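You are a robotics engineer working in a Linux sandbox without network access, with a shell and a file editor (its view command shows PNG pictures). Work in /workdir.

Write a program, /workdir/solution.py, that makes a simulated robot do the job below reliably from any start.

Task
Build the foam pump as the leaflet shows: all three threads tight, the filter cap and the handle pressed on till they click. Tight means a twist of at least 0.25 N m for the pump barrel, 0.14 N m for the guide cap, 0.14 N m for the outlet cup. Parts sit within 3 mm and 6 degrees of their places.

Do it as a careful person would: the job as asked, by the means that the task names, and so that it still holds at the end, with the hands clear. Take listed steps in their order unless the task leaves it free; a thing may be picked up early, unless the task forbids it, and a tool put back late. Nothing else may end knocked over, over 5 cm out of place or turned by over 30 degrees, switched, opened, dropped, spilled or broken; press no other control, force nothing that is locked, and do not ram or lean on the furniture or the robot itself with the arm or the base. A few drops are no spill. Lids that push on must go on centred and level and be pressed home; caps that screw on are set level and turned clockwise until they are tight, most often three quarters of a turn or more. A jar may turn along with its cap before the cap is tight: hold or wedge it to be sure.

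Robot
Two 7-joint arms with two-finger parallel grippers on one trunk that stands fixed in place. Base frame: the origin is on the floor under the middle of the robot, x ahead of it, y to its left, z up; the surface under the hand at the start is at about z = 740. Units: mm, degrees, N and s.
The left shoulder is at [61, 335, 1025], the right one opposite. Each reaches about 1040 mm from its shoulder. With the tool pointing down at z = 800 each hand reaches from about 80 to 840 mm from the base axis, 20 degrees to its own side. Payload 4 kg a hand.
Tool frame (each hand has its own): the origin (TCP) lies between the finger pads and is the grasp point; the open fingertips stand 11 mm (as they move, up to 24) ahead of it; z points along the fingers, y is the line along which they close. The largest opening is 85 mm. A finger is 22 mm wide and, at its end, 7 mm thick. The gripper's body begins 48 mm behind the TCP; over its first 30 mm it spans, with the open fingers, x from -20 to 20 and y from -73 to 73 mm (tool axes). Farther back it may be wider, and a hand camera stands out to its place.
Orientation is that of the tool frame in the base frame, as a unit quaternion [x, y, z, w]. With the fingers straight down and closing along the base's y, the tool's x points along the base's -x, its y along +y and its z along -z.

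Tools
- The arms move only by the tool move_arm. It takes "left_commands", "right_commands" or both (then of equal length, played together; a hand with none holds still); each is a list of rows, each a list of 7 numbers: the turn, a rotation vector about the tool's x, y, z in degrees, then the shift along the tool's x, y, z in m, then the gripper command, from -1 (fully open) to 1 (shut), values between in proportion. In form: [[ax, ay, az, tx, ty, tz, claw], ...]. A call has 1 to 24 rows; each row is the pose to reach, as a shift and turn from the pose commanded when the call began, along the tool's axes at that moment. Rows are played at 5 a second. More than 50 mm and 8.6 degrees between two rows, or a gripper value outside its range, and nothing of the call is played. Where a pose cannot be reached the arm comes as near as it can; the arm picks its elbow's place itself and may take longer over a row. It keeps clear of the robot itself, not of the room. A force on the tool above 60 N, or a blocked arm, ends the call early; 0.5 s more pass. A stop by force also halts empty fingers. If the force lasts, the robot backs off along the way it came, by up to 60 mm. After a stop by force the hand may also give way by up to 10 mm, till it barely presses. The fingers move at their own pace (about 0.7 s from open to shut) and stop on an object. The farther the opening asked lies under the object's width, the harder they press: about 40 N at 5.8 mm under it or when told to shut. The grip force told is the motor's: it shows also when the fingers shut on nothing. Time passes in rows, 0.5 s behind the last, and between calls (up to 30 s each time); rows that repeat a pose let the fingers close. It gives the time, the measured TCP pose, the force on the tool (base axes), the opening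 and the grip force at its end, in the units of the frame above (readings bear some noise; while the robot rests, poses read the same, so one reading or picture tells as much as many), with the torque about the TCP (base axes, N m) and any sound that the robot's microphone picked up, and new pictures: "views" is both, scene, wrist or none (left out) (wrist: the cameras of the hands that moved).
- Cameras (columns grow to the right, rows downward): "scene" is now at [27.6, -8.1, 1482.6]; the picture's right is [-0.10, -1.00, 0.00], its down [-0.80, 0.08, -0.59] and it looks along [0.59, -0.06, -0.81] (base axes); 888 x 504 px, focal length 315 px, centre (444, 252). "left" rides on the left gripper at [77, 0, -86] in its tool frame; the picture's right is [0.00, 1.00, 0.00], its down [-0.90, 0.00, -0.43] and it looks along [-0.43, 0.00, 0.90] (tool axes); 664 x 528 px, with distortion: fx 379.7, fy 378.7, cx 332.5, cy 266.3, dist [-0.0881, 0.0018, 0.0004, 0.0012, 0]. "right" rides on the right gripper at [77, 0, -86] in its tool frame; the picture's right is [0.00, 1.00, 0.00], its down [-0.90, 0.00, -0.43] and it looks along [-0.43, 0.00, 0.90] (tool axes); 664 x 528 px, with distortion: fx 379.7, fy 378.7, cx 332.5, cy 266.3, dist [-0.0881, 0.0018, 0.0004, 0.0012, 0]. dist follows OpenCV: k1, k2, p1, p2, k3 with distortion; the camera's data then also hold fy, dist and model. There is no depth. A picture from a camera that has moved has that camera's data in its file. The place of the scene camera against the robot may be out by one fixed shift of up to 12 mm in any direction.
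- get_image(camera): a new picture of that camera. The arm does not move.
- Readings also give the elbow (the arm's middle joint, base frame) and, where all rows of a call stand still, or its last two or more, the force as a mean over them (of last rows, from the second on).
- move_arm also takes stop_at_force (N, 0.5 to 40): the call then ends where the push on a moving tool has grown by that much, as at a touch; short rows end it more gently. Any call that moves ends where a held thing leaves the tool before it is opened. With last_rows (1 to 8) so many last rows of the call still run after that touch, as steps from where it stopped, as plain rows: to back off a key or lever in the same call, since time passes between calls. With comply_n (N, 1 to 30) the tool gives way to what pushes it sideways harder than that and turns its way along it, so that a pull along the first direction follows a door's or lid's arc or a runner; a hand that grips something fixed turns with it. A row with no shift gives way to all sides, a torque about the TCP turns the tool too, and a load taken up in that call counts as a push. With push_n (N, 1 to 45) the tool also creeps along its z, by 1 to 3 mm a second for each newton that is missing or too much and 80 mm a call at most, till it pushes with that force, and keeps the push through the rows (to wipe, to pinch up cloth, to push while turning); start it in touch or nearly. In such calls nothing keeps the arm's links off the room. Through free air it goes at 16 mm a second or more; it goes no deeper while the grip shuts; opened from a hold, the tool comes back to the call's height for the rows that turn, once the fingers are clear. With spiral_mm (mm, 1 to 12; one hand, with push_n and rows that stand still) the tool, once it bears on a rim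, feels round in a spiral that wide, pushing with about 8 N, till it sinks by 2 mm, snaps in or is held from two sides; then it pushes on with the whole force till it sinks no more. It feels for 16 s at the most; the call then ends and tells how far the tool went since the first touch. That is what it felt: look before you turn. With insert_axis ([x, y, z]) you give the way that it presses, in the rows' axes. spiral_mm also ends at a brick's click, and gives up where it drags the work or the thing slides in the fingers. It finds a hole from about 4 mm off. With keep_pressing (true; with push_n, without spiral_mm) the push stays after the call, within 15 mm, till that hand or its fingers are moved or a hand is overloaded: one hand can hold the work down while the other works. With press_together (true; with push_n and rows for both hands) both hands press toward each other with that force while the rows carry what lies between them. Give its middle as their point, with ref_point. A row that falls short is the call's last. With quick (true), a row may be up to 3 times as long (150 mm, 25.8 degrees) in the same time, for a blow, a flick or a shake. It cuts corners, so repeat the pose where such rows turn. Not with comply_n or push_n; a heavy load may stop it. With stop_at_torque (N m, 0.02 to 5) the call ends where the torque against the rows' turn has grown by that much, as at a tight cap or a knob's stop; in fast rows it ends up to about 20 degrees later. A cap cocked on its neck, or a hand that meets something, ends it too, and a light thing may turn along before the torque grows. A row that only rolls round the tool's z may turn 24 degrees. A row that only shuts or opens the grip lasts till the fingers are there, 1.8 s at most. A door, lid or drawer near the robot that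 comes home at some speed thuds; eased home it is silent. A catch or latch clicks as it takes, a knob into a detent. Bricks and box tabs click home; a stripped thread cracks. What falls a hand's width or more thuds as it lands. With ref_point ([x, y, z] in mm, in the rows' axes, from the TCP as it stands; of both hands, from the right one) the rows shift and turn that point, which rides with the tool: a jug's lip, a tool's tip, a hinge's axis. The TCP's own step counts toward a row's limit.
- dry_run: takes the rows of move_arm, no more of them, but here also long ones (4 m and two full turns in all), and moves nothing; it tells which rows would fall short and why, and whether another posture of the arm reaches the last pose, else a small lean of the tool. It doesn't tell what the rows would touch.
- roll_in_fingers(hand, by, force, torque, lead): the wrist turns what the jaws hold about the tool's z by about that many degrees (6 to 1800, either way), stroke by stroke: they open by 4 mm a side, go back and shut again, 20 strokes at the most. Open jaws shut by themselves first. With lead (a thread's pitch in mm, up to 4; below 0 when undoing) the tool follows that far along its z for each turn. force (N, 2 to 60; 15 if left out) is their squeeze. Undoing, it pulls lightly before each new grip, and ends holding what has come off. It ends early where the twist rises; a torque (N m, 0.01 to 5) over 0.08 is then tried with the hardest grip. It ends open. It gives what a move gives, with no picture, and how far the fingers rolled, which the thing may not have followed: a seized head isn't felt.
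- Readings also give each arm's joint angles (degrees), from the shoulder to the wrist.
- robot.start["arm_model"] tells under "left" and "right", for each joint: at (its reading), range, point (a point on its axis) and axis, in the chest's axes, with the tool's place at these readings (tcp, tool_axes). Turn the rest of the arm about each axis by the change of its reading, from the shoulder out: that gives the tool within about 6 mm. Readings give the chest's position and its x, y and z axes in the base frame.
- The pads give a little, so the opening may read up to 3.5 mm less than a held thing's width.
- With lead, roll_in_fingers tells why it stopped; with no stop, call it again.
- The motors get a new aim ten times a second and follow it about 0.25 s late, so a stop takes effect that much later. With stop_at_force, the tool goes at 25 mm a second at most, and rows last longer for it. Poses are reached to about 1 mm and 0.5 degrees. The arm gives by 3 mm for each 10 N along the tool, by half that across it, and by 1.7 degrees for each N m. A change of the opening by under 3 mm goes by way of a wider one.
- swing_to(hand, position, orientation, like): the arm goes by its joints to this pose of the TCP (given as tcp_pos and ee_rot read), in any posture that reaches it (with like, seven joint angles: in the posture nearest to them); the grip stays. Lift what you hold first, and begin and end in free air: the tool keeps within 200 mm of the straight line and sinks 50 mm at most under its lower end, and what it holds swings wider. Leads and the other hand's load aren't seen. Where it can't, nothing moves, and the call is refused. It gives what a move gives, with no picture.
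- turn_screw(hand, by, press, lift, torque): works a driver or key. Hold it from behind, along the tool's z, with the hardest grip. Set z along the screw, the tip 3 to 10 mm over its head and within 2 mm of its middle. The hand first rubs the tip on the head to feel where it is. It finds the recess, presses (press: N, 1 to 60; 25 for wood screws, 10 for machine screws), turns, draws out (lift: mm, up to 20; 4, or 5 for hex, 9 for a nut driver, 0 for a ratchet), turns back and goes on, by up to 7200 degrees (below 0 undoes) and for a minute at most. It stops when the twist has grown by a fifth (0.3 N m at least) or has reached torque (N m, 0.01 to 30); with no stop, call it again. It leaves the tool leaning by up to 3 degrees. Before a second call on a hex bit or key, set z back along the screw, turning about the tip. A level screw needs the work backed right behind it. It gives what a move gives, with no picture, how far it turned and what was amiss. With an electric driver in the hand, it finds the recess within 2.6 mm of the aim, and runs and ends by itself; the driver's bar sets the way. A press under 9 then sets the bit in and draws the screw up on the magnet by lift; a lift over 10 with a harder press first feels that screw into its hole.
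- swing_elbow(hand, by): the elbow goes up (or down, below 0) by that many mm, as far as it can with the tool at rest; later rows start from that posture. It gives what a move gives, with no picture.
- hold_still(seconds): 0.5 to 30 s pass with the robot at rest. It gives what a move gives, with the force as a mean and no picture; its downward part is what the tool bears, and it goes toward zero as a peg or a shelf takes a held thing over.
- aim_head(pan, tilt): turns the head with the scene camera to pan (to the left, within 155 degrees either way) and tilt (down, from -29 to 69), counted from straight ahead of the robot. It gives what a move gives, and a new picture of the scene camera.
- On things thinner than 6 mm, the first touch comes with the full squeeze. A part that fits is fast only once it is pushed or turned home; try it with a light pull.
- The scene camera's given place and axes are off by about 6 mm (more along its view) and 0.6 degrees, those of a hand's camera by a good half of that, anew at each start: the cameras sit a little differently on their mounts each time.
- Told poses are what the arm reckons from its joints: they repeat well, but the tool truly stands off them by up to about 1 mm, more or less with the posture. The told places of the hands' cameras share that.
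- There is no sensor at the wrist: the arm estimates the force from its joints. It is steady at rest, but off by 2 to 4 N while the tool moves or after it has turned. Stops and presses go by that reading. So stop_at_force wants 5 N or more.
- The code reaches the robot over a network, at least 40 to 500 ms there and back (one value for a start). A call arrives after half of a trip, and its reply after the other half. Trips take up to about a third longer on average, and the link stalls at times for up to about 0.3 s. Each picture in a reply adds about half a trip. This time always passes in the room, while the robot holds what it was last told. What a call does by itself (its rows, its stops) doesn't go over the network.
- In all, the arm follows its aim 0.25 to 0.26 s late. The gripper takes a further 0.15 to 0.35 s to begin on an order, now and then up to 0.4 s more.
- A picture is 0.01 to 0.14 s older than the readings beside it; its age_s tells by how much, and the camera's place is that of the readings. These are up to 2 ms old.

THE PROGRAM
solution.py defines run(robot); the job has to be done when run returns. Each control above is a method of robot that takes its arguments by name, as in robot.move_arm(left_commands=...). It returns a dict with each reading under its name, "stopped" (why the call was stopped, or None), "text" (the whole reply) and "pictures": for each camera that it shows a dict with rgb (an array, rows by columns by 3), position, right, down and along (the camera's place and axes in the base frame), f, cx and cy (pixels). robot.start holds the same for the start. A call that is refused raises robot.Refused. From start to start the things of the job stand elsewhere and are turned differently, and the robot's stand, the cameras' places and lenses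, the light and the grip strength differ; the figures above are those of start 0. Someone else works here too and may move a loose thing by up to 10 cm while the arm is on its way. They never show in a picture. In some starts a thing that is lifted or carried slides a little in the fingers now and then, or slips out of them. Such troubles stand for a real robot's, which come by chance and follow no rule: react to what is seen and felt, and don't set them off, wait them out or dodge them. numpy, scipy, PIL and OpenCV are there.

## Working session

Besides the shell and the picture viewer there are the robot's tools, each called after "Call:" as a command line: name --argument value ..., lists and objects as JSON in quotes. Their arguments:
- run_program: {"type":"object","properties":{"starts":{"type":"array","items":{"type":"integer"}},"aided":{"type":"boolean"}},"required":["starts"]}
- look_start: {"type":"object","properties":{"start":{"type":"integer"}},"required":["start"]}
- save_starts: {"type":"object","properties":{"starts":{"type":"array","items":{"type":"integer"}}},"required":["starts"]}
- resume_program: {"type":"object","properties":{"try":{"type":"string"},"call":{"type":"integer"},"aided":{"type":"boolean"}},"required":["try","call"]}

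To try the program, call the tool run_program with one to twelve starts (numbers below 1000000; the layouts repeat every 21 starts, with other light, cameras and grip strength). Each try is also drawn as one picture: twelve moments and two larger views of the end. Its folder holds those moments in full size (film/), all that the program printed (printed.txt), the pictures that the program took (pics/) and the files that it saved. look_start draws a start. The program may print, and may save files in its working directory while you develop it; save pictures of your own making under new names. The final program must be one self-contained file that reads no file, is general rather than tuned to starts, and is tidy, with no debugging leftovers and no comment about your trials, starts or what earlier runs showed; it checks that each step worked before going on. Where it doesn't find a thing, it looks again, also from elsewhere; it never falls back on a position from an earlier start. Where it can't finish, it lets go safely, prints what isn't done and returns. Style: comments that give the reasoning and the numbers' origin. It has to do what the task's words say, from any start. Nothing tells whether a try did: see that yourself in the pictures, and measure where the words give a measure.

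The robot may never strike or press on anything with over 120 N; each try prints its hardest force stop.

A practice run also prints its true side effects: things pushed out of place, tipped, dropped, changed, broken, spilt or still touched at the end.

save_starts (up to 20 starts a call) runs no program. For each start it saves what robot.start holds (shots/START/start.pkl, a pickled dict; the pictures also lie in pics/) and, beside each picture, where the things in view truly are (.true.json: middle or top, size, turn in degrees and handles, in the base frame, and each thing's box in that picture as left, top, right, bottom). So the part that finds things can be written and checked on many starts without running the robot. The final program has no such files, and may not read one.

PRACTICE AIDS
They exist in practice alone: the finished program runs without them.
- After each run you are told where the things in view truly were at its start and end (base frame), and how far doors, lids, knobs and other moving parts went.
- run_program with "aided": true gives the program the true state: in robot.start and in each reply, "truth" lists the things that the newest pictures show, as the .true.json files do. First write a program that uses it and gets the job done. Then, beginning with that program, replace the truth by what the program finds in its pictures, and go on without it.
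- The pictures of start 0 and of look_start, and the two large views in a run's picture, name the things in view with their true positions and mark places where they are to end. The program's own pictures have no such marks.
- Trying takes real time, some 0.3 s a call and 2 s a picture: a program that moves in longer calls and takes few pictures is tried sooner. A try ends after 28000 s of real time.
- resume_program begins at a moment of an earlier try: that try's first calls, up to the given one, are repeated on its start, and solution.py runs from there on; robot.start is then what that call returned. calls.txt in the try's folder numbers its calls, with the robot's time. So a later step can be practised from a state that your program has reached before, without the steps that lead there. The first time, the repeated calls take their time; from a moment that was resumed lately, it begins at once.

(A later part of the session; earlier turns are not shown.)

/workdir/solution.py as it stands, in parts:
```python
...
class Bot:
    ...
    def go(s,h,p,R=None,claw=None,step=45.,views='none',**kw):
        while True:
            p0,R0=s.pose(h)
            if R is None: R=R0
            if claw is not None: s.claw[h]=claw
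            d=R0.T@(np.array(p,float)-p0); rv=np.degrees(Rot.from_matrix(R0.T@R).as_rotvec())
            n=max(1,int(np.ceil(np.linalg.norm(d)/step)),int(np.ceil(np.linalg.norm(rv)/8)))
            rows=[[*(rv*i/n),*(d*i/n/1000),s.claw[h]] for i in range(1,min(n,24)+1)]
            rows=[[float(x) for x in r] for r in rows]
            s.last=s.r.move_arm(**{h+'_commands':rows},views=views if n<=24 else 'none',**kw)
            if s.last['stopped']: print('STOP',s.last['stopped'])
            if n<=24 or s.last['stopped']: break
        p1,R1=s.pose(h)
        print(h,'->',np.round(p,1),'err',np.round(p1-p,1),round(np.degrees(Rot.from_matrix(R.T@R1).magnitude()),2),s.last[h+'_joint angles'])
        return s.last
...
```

```bash
cd /workdir/runs/003_start0; ls . pics film; head -30 printed.txt; cat calls.txt | head -30
```

```text
.:
calls.txt
film
film.png
pics
printed.txt
solution.py

film:
00_0s.png
01_7s.png
02_7s.png
03_13s.png
04_18s.png
05_25s.png
06_25s.png
07_30s.png
08_36s.png
09_43s.png
10_43s.png
11_43s.png

pics:
000_left.json
000_left.png
000_right.json
000_right.png
000_scene.json
000_scene.png
003_left.json
003_left.png
005_left.json
005_left.png
006_left.json
006_left.png
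007_left.json
007_left.png
009_left.json
009_left.png
010_left.json
010_left.png
012_left.json
012_left.png
013_left.json
013_left.png
014_left.json
014_left.png
016_left.json
016_left.png
019_left.json
019_left.png
020_left.json
020_left.png
022_left.json
022_left.png
023_left.json
023_left.png
024_left.json
024_left.png
right -> [ 480 -400 1050] err [-0.2  0.   0.3] 0.38 [-53.5, 34.5, -75.8, 84.6, 33.1, 86.5, 158.2]
clock: 1.5
left_tcp_pos: [443.6, 120.6, 1043.8]
left_ee_rot: [0.0, 1.0, 0.0, 0.0]
left_wrist_force: [-0.7, 1.0, -0.8]
left_moment: [-0.16, -0.14, 0.09]
left_grip_width: 85.1
left_gripper_force: 0.2
left_joint angles: [9.4, 20.5, -27.5, 84.3, 9.6, 77.5, 142.6]
left_elbow: [204.0, 313.0, 1420.1]
right_tcp_pos: [479.8, -400.0, 1050.3]
right_ee_rot: [0.0, 1.0, 0.003, 0.0]
right_wrist_force: [-0.3, 1.2, 0.5]
right_moment: [-0.06, -0.03, -0.04]
right_grip_width: 85.1
right_gripper_force: 0.1
right_joint angles: [-53.5, 34.5, -75.8, 84.6, 33.1, 86.5, 158.2]
right_elbow: [190.1, -523.1, 1374.9]
right joints allow a turn about the tool's z of: [360.0, -40.0]
chest position: [-0.1, 0.1, 1024.9]
chest axes: [[1.0, 0.0, 0.0], [0.0, 1.0, 0.0], [0.0, 0.0, 1.0]]
head pan, tilt: [-5.6, 53.7]
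dict_keys(['stopped', 'text', 'clock', 'left_tcp_pos', 'left_ee_rot', 'left_wrist_force', 'left_moment', 'left_grip_width', 'left_gripper_force', 'left_joint angles', 'left_elbow', 'right_tcp_pos', 'right_ee_rot', 'right_wrist_force', 'right_moment', 'right_grip_width', 'right_gripper_force', 'right_joint angles', 'right_elbow', "right joints allow a turn about the tool's z of", 'chest position', 'chest axes', 'head pan, tilt', 'truth', 'pictures'])
left -> [ 560   60 1050] err [0.  0.3 0.1] 0.16 [41.4, 17.9, -8.9, 114.5, 89.9, 42.1, 60.7]
left -> [753.7   0.  959.7] err [ 0.1 -0.1 -0.1] 0.1 [34.5, 45.4, -5.0, 83.5, 93.2, 33.6, 66.9]
left -> [ 848.7  110.  1029.7] err [ 0.1 -2.4  1.1] 0.11 [17.2, 43.9, -10.7, 72.2, 76.6, 25.7, 97.6]
left -> [ 848.7    0.  1029.7] err [ 0.1  1.3 -1.6] 0.46 [26.5, 51.2, -13.1, 58.0, 71.5, 37.4, 102.6]
left -> [ 848.7  -90.  1029.7] err [-1.4 -1.  -0. ] 0.47 [33.9, 60.0, -15.7, 39.2, 66.8, 46.8, 110.7]
left -> [848.7 110.  949.7] err [1.1 1.2 1.6] 0.32 [22.4, 49.0, -0.2, 77.2, 96.1, 19.3, 71.6]
left -> [848.7   0.  949.7] err [0.5 1.3 1.2] 0.3 [29.4, 55.4, -5.8, 63.3, 80.1, 30.7, 87.2]
1 1.5 s move_arm
2 4.5 s move_arm
3 6.5 s move_arm
4 9.2 s move_arm
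5 10.9 s move_arm
6 12.8 s move_arm
7 15.7 s move_arm
8 18.1 s move_arm
9 19.8 s move_arm
10 22.7 s move_arm
11 25.2 s move_arm
12 27.0 s move_arm
13 30.5 s move_arm
14 34.0 s move_arm
15 36.1 s move_arm
16 38.3 s move_arm
17 40.2 s move_arm
18 42.6 s move_arm
```

```bash
cd /workdir/dev; cat > mont.py <<'EOF'
import sys
from PIL import Image, ImageDraw
# usage: mont.py out cols scale rot files...
out,cols,sc,rot=sys.argv[1],int(sys.argv[2]),float(sys.argv[3]),int(sys.argv[4])
ims=[]
for f in sys.argv[5:]:
    m=Image.open(f).convert('RGB').rotate(rot,expand=True)
    m=m.resize((int(m.width*sc),int(m.height*sc)),Image.LANCZOS)
    ImageDraw.Draw(m).text((3,3),'/'.join(f.split('/')[-3:]),fill=(255,255,0))
    ims.append(m)
w=max(m.width for m in ims);h=max(m.height for m in ims)
W=Image.new('RGB',(w*cols,h*((len(ims)+cols-1)//cols)))
for i,m in enumerate(ims): W.paste(m,((i%cols)*w,(i//cols)*h))
W.save(out)
EOF
P=../runs/003_start0/pics; python3 mont.py /tmp/a.png 1 2.5 180 $P/003_left.png;  python3 mont.py /tmp/m.png 3 1 180 $P/0{05,06,07,09,10,12,13,14,16}_left.png
```

```text
(no output)
```

View /tmp/a.png

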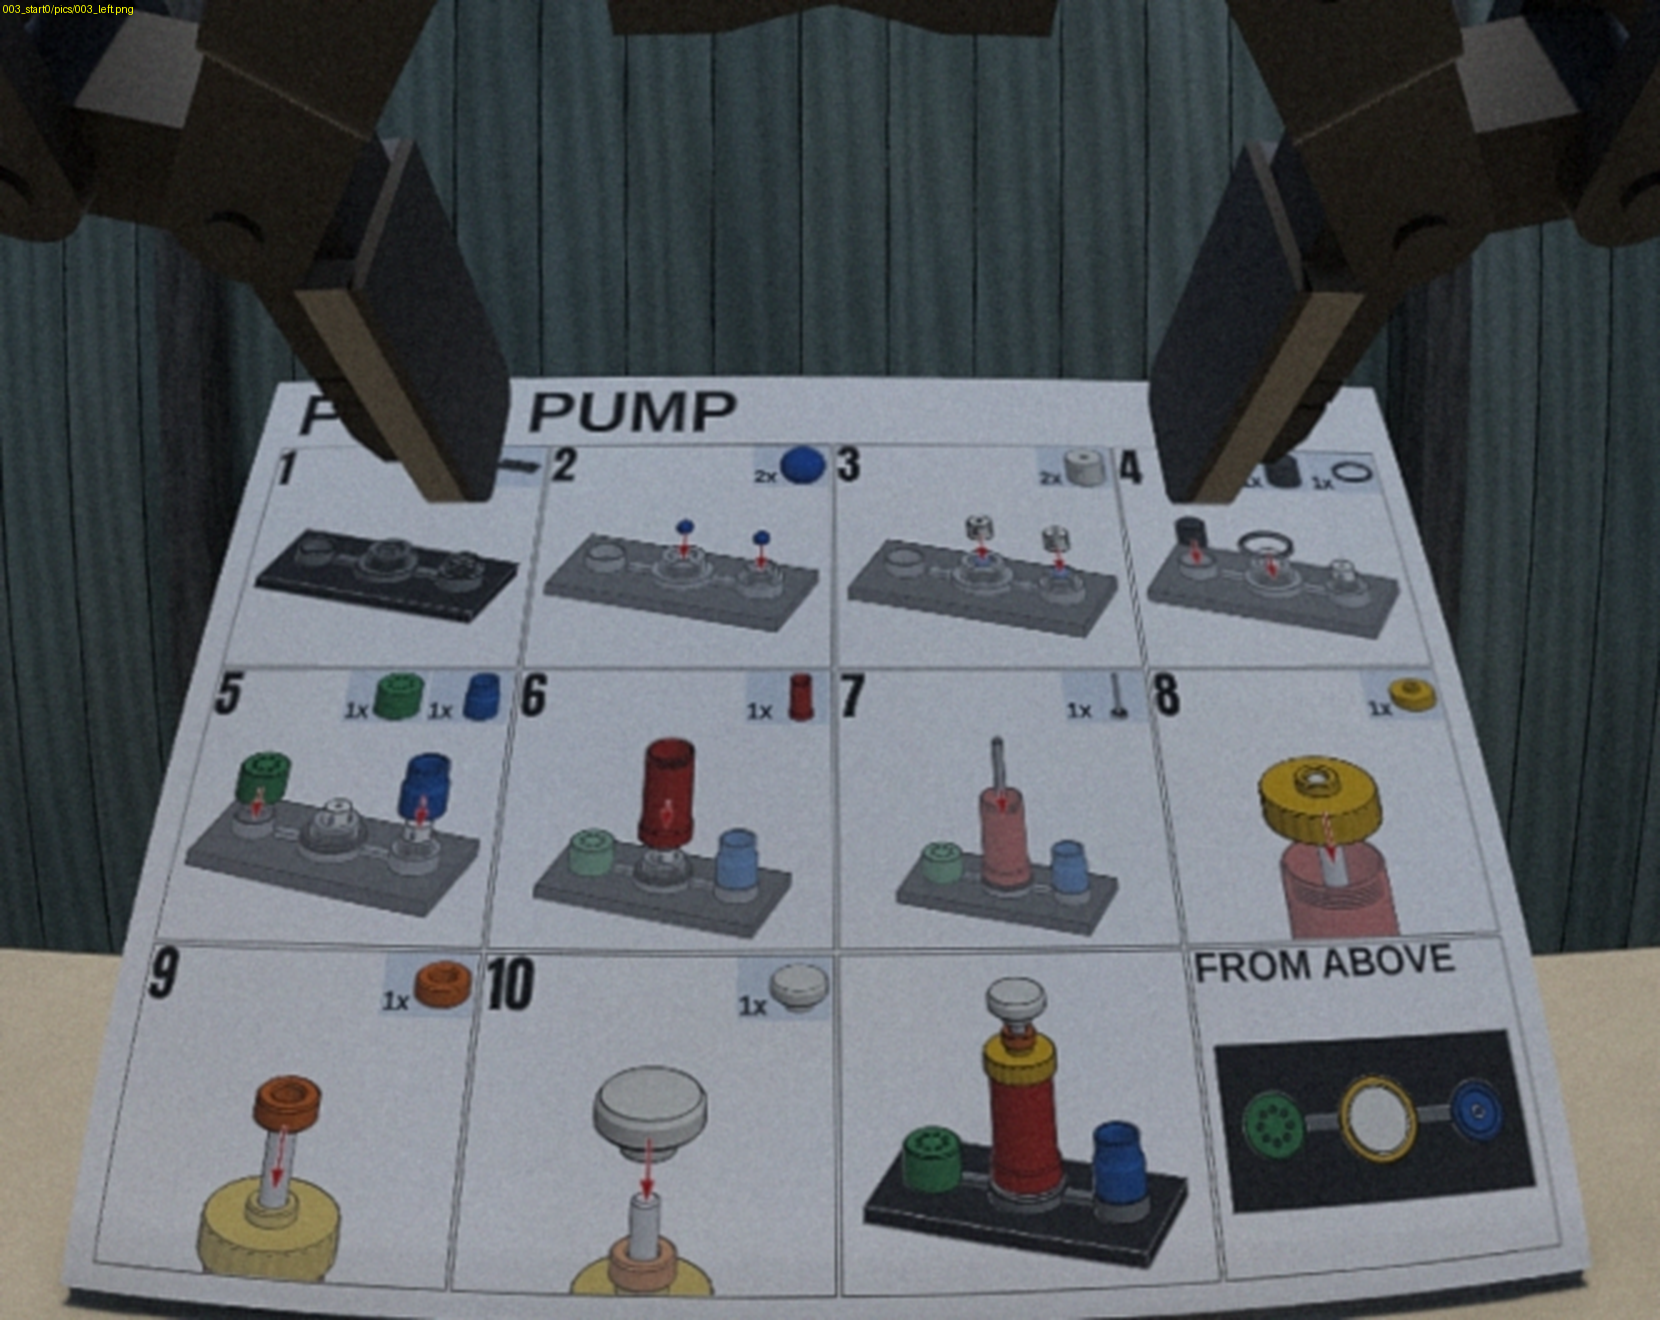

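View /tmp/m.png

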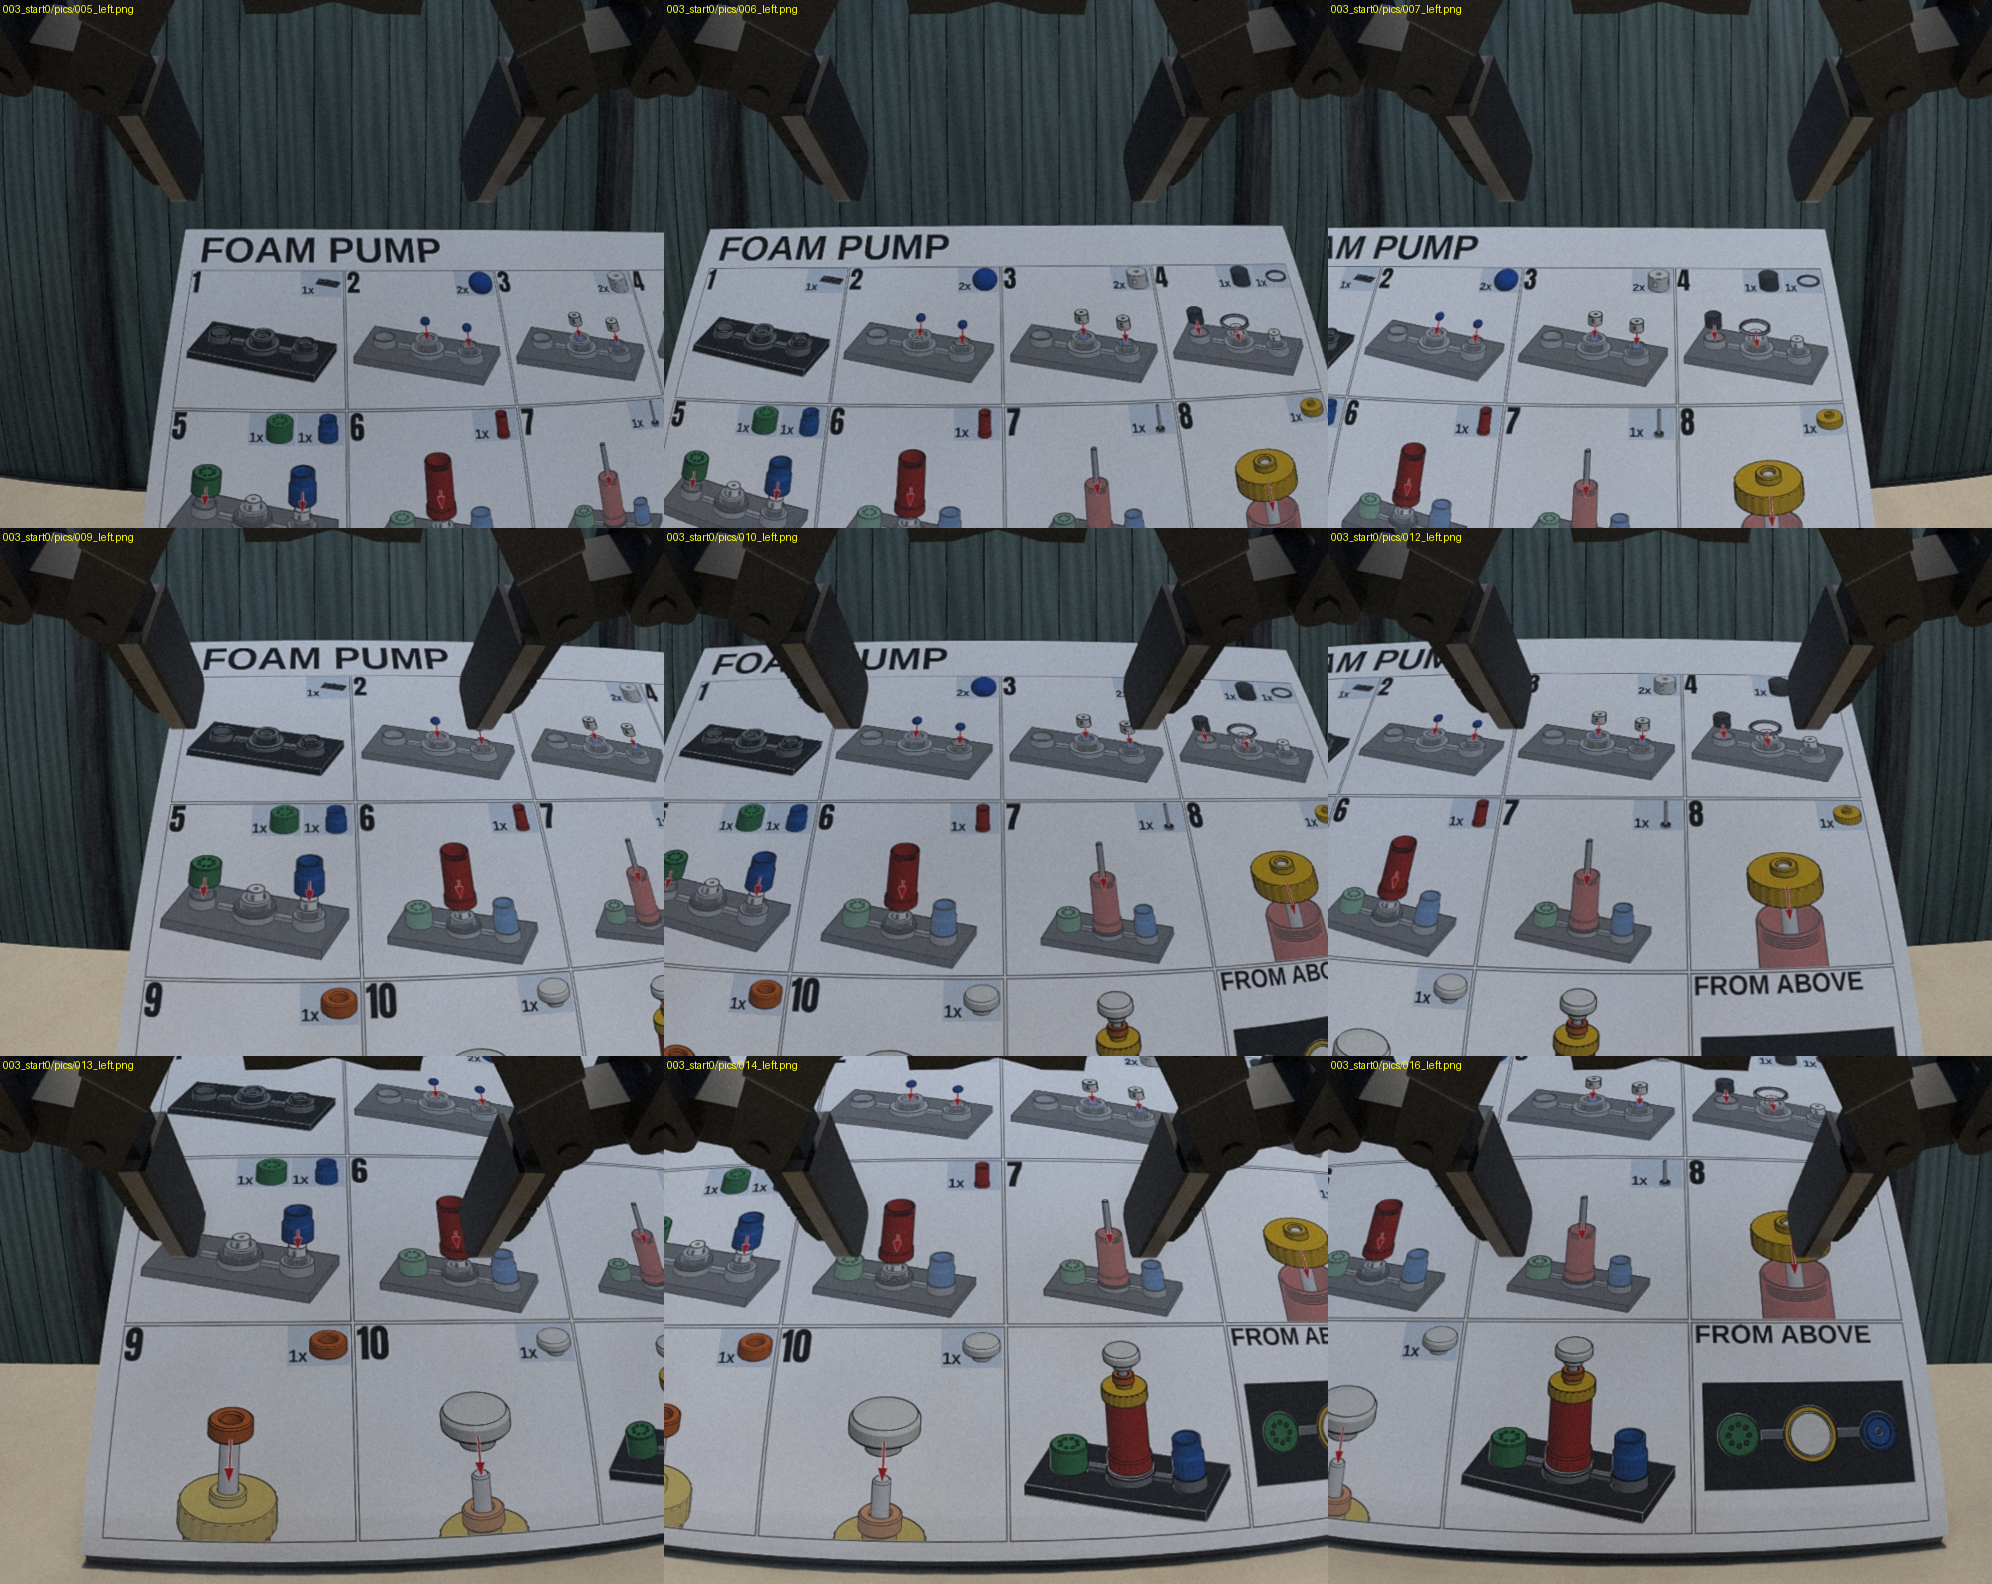

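```bash
cd /workdir/dev; P=../runs/003_start0/pics; python3 mont.py /tmp/m.png 2 1.5 180 $P/0{19,22,23,24}_left.png
```

```text
(no output)
```

View /tmp/m.png

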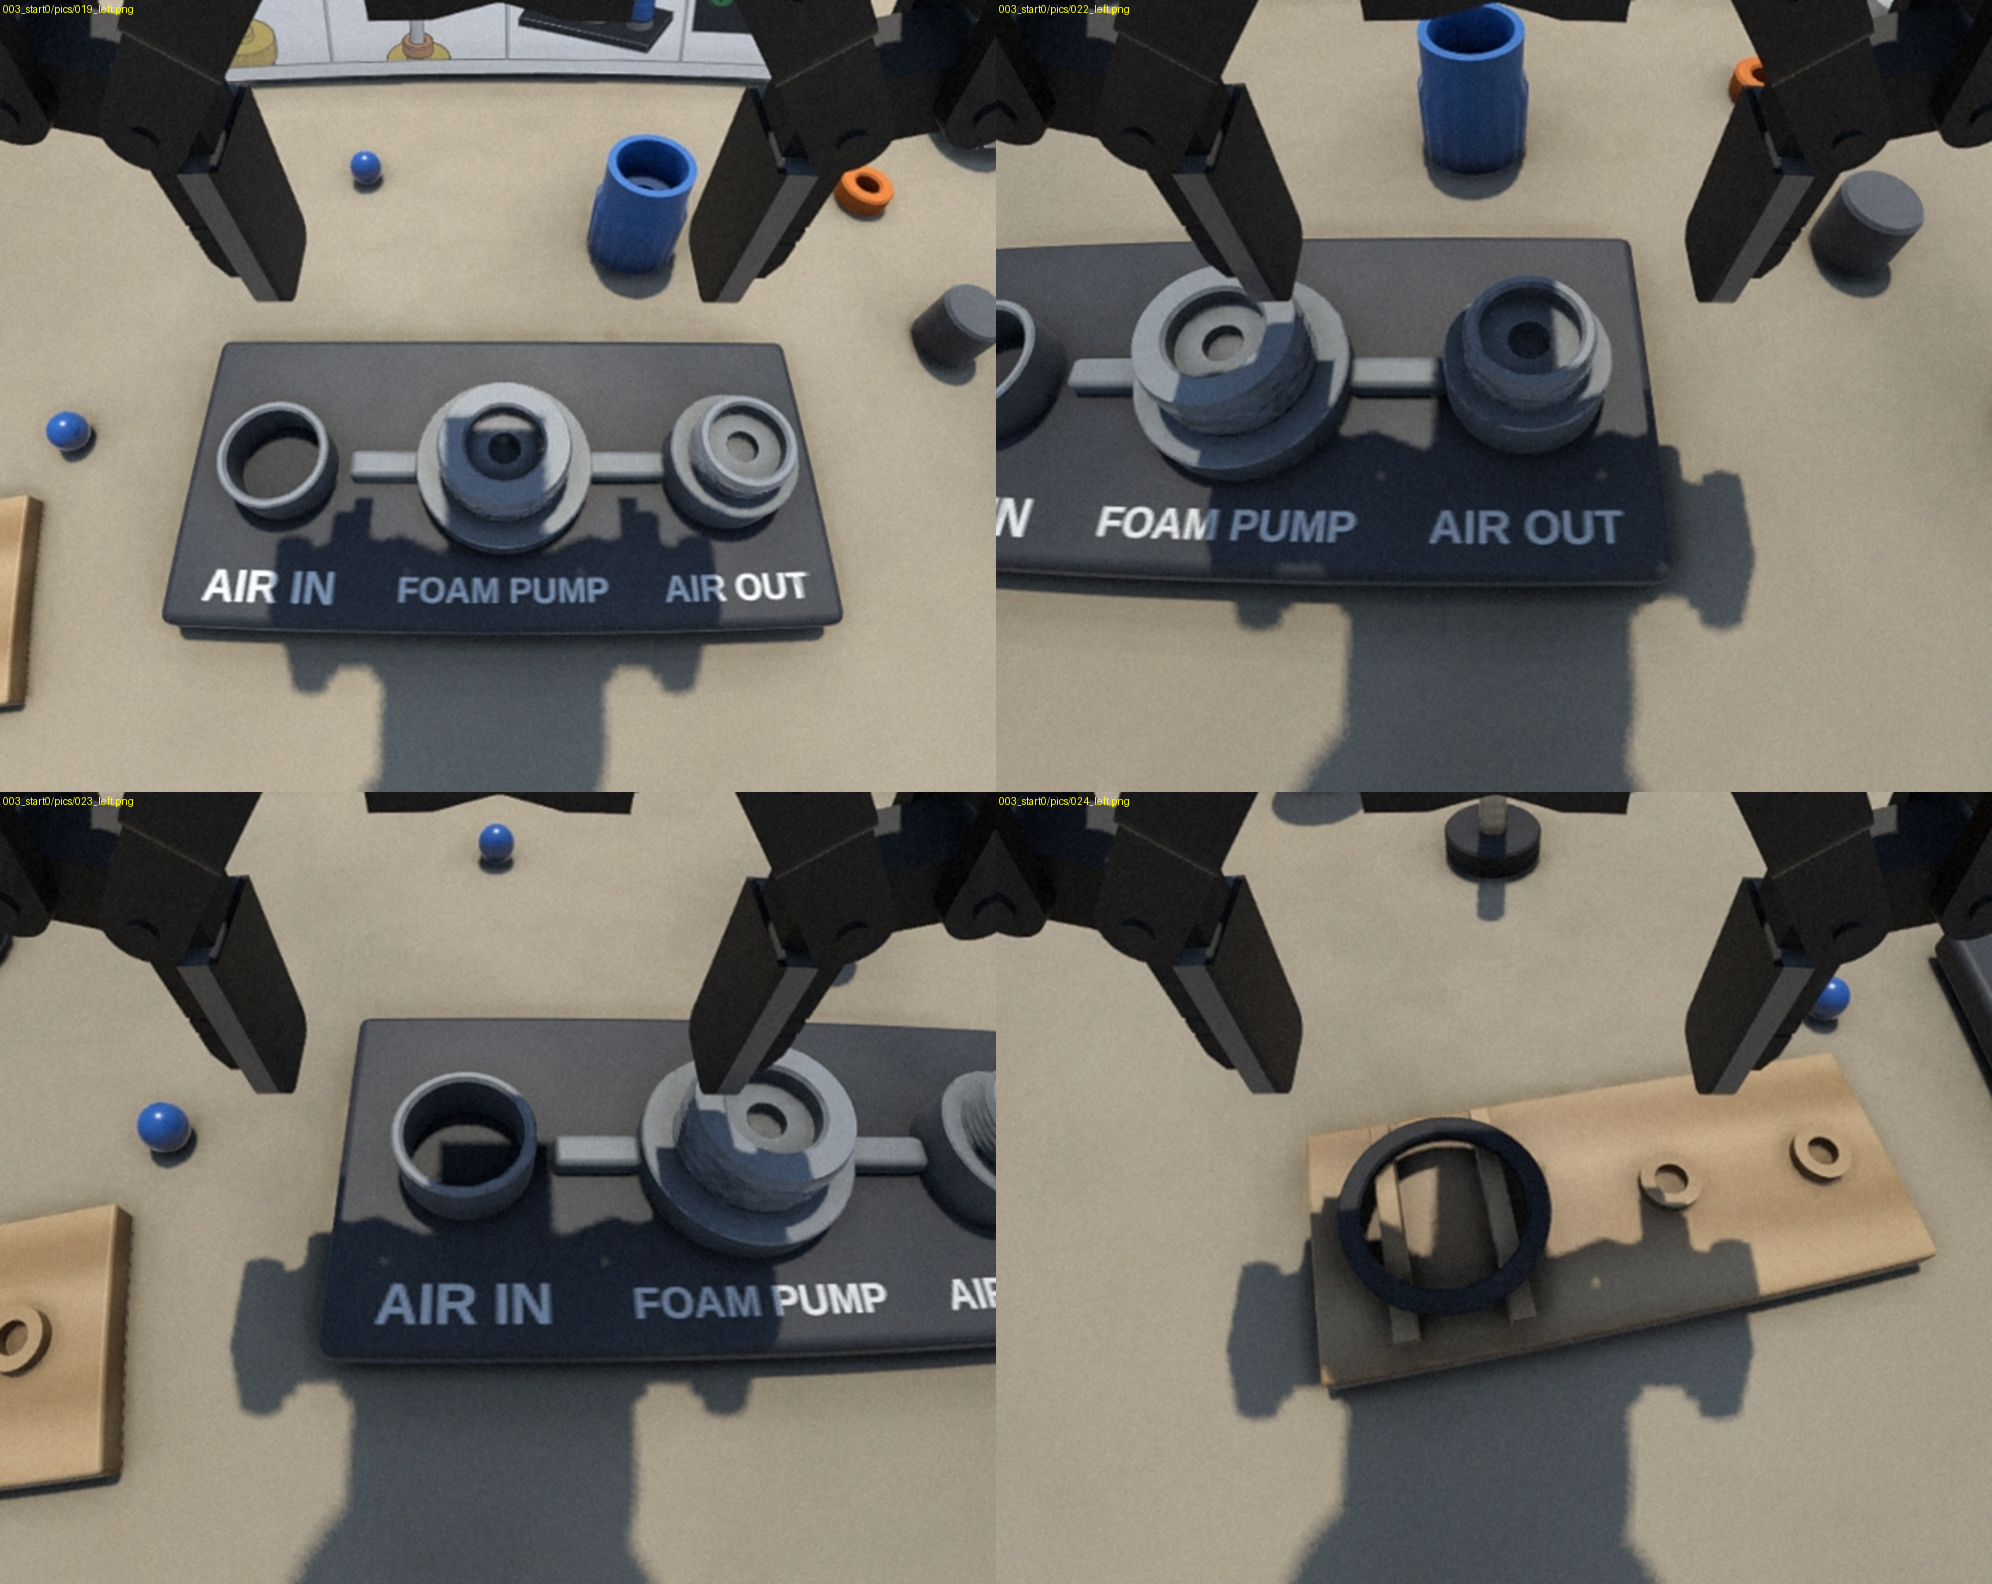

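View /workdir/runs/003_start0/film.png

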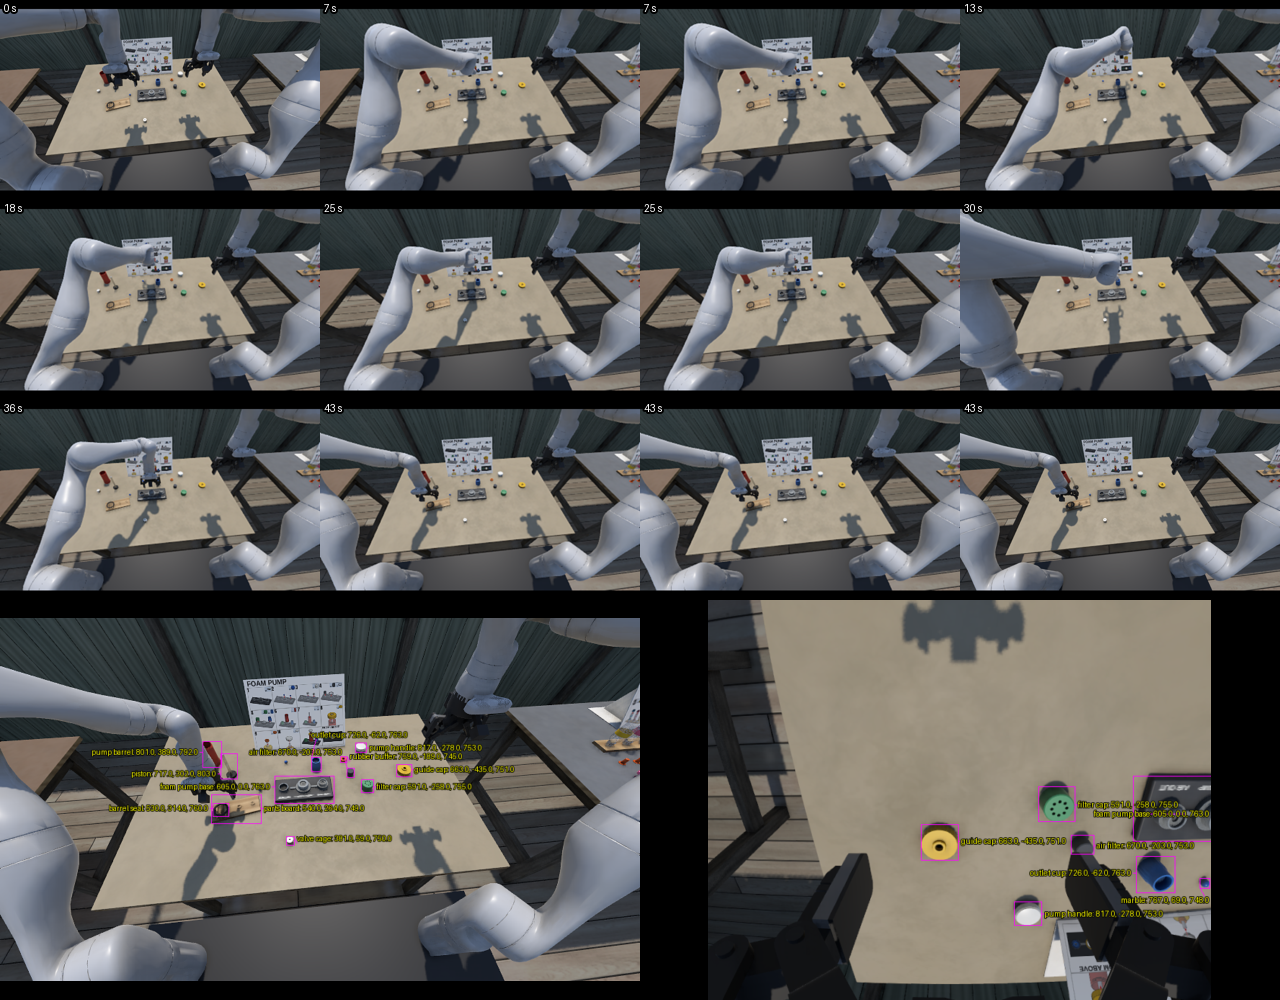

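```bash
cd /workdir/dev && cat > lib1.py <<'EOF'
import numpy as np, pickle, json
from scipy.spatial.transform import Rotation as Rot
CAM_P=np.array([77.,0,-86]); CAM_A=np.array([-0.43,0,0.903])
DOWN=np.array([[-1.,0,0],[0,1,0],[0,0,-1]])
def Rz(a): return Rot.from_euler('z',a,degrees=True).as_matrix()
def Ry(a): return Rot.from_euler('y',a,degrees=True).as_matrix()
def Rx(a): return Rot.from_euler('x',a,degrees=True).as_matrix()
def tip(w): return 11+np.sqrt(57.5**2-(w/2-5.5)**2)-44
def claw(w): return float(np.clip(1-2*w/85,-1,1))
class Bot:
    def __init__(s,robot):
        s.r=robot; s.last=robot.start; s.shots=[]
        s.claw={h:(claw(s.last[h+'_grip_width']) if s.last[h+'_gripper_force']<3 else 1.) for h in ('left','right')}
        s.cmd={h:s.pose(h) for h in ('left','right')}
    def pose(s,h):
        return np.array(s.last[h+'_tcp_pos']),Rot.from_quat(s.last[h+'_ee_rot']).as_matrix()
    def rep(s,h,tag=''):
        l=s.last; p1,R1=s.pose(h); p,R=s.cmd[h]
        extra=[k+'='+str(l[k]) for k in l if k not in KNOWN]
        print(f"{l['clock']:.1f} {h[0]} {tag} p",np.round(p1,1),'err',np.round(p1-p,1),np.round(np.degrees(Rot.from_matrix(R1@R.T).as_rotvec()),2),'F',l[h+'_wrist_force'],'M',l[h+'_moment'],'w',l[h+'_grip_width'],l[h+'_gripper_force'],'j7',l[h+'_joint angles'][6],l['stopped'] or '',*extra)
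    def go(s,h,p=None,R=None,w=None,step=45.,views='none',hold=0,tag='',**kw):
        if p is None: p=s.cmd[h][0]
        if R is None: R=s.cmd[h][1]
        p=np.array(p,float)
        if w is not None: s.claw[h]=claw(w)
        while True:
            p0,R0=s.cmd[h]
            d=R0.T@(p-p0); rv=np.degrees(Rot.from_matrix(R0.T@R).as_rotvec())
            n=max(1,int(np.ceil(np.linalg.norm(d)/step)),int(np.ceil(np.linalg.norm(rv)/8)))
            m=min(n,24)
            rows=[[float(x) for x in [*(rv*i/n),*(d*i/n/1000),s.claw[h]]] for i in range(1,m+1)]
            rows+=rows[-1:]*min(hold,24-m)
            s.last=s.r.move_arm(**{h+'_commands':rows},views=views if n<=24 else 'none',**kw)
            s.cmd[h]=(p0+R0@d*m/n,R0@Rot.from_rotvec(np.radians(rv*m/n)).as_matrix())
            if n<=24 or s.last['stopped']: break
        s.rep(h,tag)
        if s.last['stopped'] or 'push_n' in kw or 'comply_n' in kw: s.cmd[h]=s.pose(h)
        return s.last
    def shot(s,h,tag):
        r=s.r.get_image(camera=h)
        s.shots.append(dict(tag=tag,hand=h,pic=r['pictures'][h],poses={k:s.pose(k) for k in ('left','right')},truth=r.get('truth'),w={k:s.last[k+'_grip_width'] for k in ('left','right')}))
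        return r
    def save(s,name='shots.pkl'): pickle.dump(s.shots,open(name,'wb'))
KNOWN={'stopped','text','clock','truth','pictures','chest position','chest axes','head pan, tilt','arm_model'}|{h+k for h in('left','right') for k in('_tcp_pos','_ee_rot','_wrist_force','_moment','_grip_width','_gripper_force','_joint angles','_elbow'," joints allow a turn about the tool's z of")}
EOF
cat > e2.py <<'EOF'
def run(robot):
    b=Bot(robot)
    T=robot.start['truth']; print(T if not isinstance(T,list) else T[:2])
    P={'cage':('left',381,59,759,24,10),'seal':('left',530,314,763,57,6),'piston':('left',717,302,865,12,25),'barrel':('left',801,389,845,50,25),
       'buffer':('right',759,-189,751,24,8),'filter':('right',670,-203,766,28,12),'guide':('right',663,-435,762,56,14),'handle':('right',817,-278,767,40,10),'cup':('right',726,-62,787,38,15),'fcap':('right',591,-258,770,42,15)}
    cur=None
    for name,(h,x,y,top,d,dep) in P.items():
        o='right' if h=='left' else 'left'; sg=1 if h=='left' else -1
        if cur!=h:
            b.go(h,[480,sg*300,1050],DOWN if cur is None else b.cmd[h][1]); b.go(h,R=DOWN)
            b.go(o,[480,-sg*300,1050])
            Ro=Rz(90*sg)@Ry(-64.6)@DOWN
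            b.go(o,[480,-sg*300,1050],Rz(90*sg)@DOWN); b.go(o,R=Ro); cur=h
        R=DOWN if name!='seal' else Rz(11)@DOWN
        b.go(h,[x,y,960],R,w=85)
        b.go(h,[x+25,y,top+45],hold=2); b.shot(h,name+'_a')
        b.go(h,[x+25,y,top+20],hold=2); b.shot(h,name+'_b')
        b.go(h,[x,y,top+35],w=min(85,d+22))
        z=top-dep+tip(d)
        b.go(h,[x,y,z],step=15,hold=2,stop_at_force=10)
        b.go(h,w=0,tag='grip '+name)
        b.go(h,[x,y,1020],tag='lifted'); b.shot(h,name+'_held')
        Rs=Rz(-90*sg)@DOWN
        b.go(h,[480,sg*120,1060],Rs)
        drop=tip(d)-dep+(top-740)/2 if name!='seal' else 20
        c=np.array([480,sg*(120-180),1060-drop])
        b.go(o,c-Ro@CAM_P,Ro,hold=2); b.shot(o,name+'_side')
        b.go(o,[480,-sg*150,1050],Ro)
        for ang in (55,90):
            Rt=Rx(-ang*sg)@Rs
            b.go(h,[480,sg*120,1060],Rt)
            end=np.array([480,sg*120,1060])+Rt[:,2]*(tip(d)-dep+(top-740 if name!='seal' else 5))
            b.go(o,end-[0,sg*150,0]-Ro@CAM_P,Ro,hold=2); b.shot(o,name+f'_under{ang}')
            b.go(o,[480,-sg*220,1050],Ro)
        b.go(h,R=Rs)
        b.go(h,[x,y,1020],R)
        b.go(h,[x,y,z+6])
        b.go(h,[x,y,z-2],step=2,stop_at_force=6)
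        b.go(h,w=min(85,d+22)); b.go(h,[x,y,1000])
    b.save()
EOF
cat lib1.py e2.py > ../solution.py
```

```text
(no output)
```

Call:
run_program --starts '[0]' --aided true

```text
start 0: the program ran to its end; ended at 582 s after 290 calls; force stops 1, the hardest at 60 N; side effects: none; picture: runs/004_start0/film.png
truly, at the start (base frame, mm): marble middle [767.0, 69.0, 748.0], turned 15.0 degrees; valve cage middle [381.0, 59.0, 750.0], turned -19.0 degrees; marble middle [622.0, 176.0, 748.0], turned 131.0 degrees; valve cage middle [688.0, 437.0, 750.0], turned 89.0 degrees; barrel seal middle [530.0, 314.0, 760.0], turned -79.0 degrees; piston middle [717.0, 302.0, 803.0], turned -171.0 degrees; rubber buffer middle [759.0, -189.0, 745.0], turned 134.0 degrees; air filter middle [670.0, -203.0, 753.0], turned -135.0 degrees; pump barrel middle [801.0, 389.0, 792.0], turned -133.0 degrees; guide cap middle [663.0, -435.0, 751.0], turned 148.0 degrees; pump handle middle [817.0, -278.0, 753.0], turned -179.0 degrees; outlet cup middle [726.0, -62.0, 763.0], turned 117.0 degrees; filter cap middle [591.0, -258.0, 755.0], turned 94.0 degrees; parts board middle [540.0, 264.0, 749.0], turned -79.0 degrees; foam pump base middle [605.0, 0.0, 763.0], turned -90.0 degrees
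truly, at the end (base frame, mm): valve cage middle [380.0, 40.0, 750.0], turned -5.0 degrees; valve cage middle [688.0, 437.0, 750.0], turned 89.0 degrees; barrel seal middle [475.0, 355.0, 748.0], turned -62.0 degrees; piston middle [655.0, 484.0, 803.0], turned -132.0 degrees; rubber buffer middle [761.0, -183.0, 745.0], turned 136.0 degrees; air filter middle [670.0, -203.0, 753.0], turned -135.0 degrees; pump barrel middle [801.0, 389.0, 792.0], turned -133.0 degrees; guide cap middle [663.0, -435.0, 751.0], turned 148.0 degrees; pump handle middle [817.0, -278.0, 753.0], turned -179.0 degrees; outlet cup middle [726.0, -62.0, 763.0], turned 117.0 degrees; filter cap middle [591.0, -258.0, 755.0], turned 94.0 degrees; parts board middle [543.0, 259.0, 749.0], turned -78.0 degrees; foam pump base middle [605.0, 0.0, 763.0], turned -90.0 degrees
.2  149.9 1050.7] err [-2.8 -0.1  0.7] [0.14 0.04 0.36] F [7.9, 8.7, -2.1] M [-0.74, 0.64, -1.12] w 72.0 0.0 j7 102.6  stops so far=3, the hardest at 60 N
553.8 r  p [ 473.8 -103.6  990.6] err [ -6.2  16.4 -69.4] [-16.3   -9.93 -22.62] F [-0.3, 1.4, -1.9] M [-0.01, -0.51, -0.67] w 0.0 29.2 j7 163.1  stops so far=3, the hardest at 60 N
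556.1 l  p [ 478.   -50.  1071.4] err [-2.   0.1  0.2] [0.14 0.09 0.14] F [7.0, 6.5, -2.2] M [-0.48, 0.58, -1.07] w 72.0 0.1 j7 94.5  left_mean force=[7.45, 6.11, -2.22] right_mean force=[-0.08, 1.89, -1.78] stops so far=3, the hardest at 60 N
559.8 l  p [ 477.5  218.9 1050.4] err [-2.5 -1.1  0.4] [0.19 0.13 0.21] F [6.0, 6.5, -1.9] M [-0.46, 0.74, -1.05] w 72.0 0.0 j7 104.6  stops so far=3, the hardest at 60 N
561.6 r  p [ 473.5 -104.2  991.1] err [ -6.5  15.8 -68.9] [-16.17  -9.79 -22.78] F [0.9, 0.7, -1.3] M [0.16, -0.45, -0.67] w 0.0 28.8 j7 154.3  stops so far=3, the hardest at 60 N
564.3 l  p [ 478.1  -44.4 1092.8] err [-1.9 -1.1  0.1] [0.19 0.13 0.21] F [5.9, 6.4, -0.6] M [-0.42, 0.63, -0.91] w 72.0 0.0 j7 92.6  left_mean force=[6.19, 6.03, -0.66] right_mean force=[0.89, 1.0, -2.18] stops so far=3, the hardest at 60 N
567.2 l  p [ 477.3  219.5 1050.2] err [-2.7 -0.5  0.2] [0.07 0.1  0.32] F [6.6, 6.8, -1.5] M [-0.53, 0.59, -0.96] w 72.0 0.1 j7 104.0  stops so far=3, the hardest at 60 N
570.7 r  p [ 474.  -103.5  990.9] err [ -6.   16.5 -69.1] [-16.39  -9.67 -22.86] F [-2.2, 0.4, -0.3] M [-0.42, -0.73, -0.26] w 0.0 28.5 j7 173.2  stops so far=3, the hardest at 60 N
574.0 r  p [ 523.  -278.2 1009.8] err [-68.  -20.2 -10.2] [-16.23  -9.85 -23.07] F [-1.7, 2.3, 0.6] M [-0.6, -0.06, -0.01] w 0.0 29.3 j7 110.3  stops so far=3, the hardest at 60 N
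576.1 r  p [ 548.6 -349.7  785.9] err [-42.4 -91.7   2.5] [-16.46  -9.85 -22.84] F [0.1, 1.3, 1.4] M [-0.36, 0.18, 0.03] w 0.0 28.7 j7 96.0  stops so far=3, the hardest at 60 N
578.0 r  p [ 549.7 -352.3  778.8] err [-41.3 -94.3   3.4] [-16.35  -9.97 -22.95] F [-1.1, -0.4, -0.2] M [0.01, -0.37, 0.01] w 0.0 29.6 j7 95.4  stops so far=3, the hardest at 60 N
580.0 r  p [ 549.8 -352.4  779.2] err [-41.2 -94.4   3.8] [-16.35  -9.97 -22.84] F [-1.1, -0.6, -0.6] M [0.0, -0.31, -0.01] w 64.4 0.1 j7 95.5  left_mean force=[7.08, 6.67, -1.86] right_mean force=[-1.09, -0.5, -0.67] stops so far=3, the hardest at 60 N
581.9 r  p [ 524.8 -284.2  991.4] err [-66.2 -26.2  -8.6] [-16.22  -9.96 -22.82] F [-1.5, -1.0, -1.4] M [0.18, -0.37, -0.02] w 64.4 0.1 j7 109.9  stops so far=3, the hardest at 60 N
```

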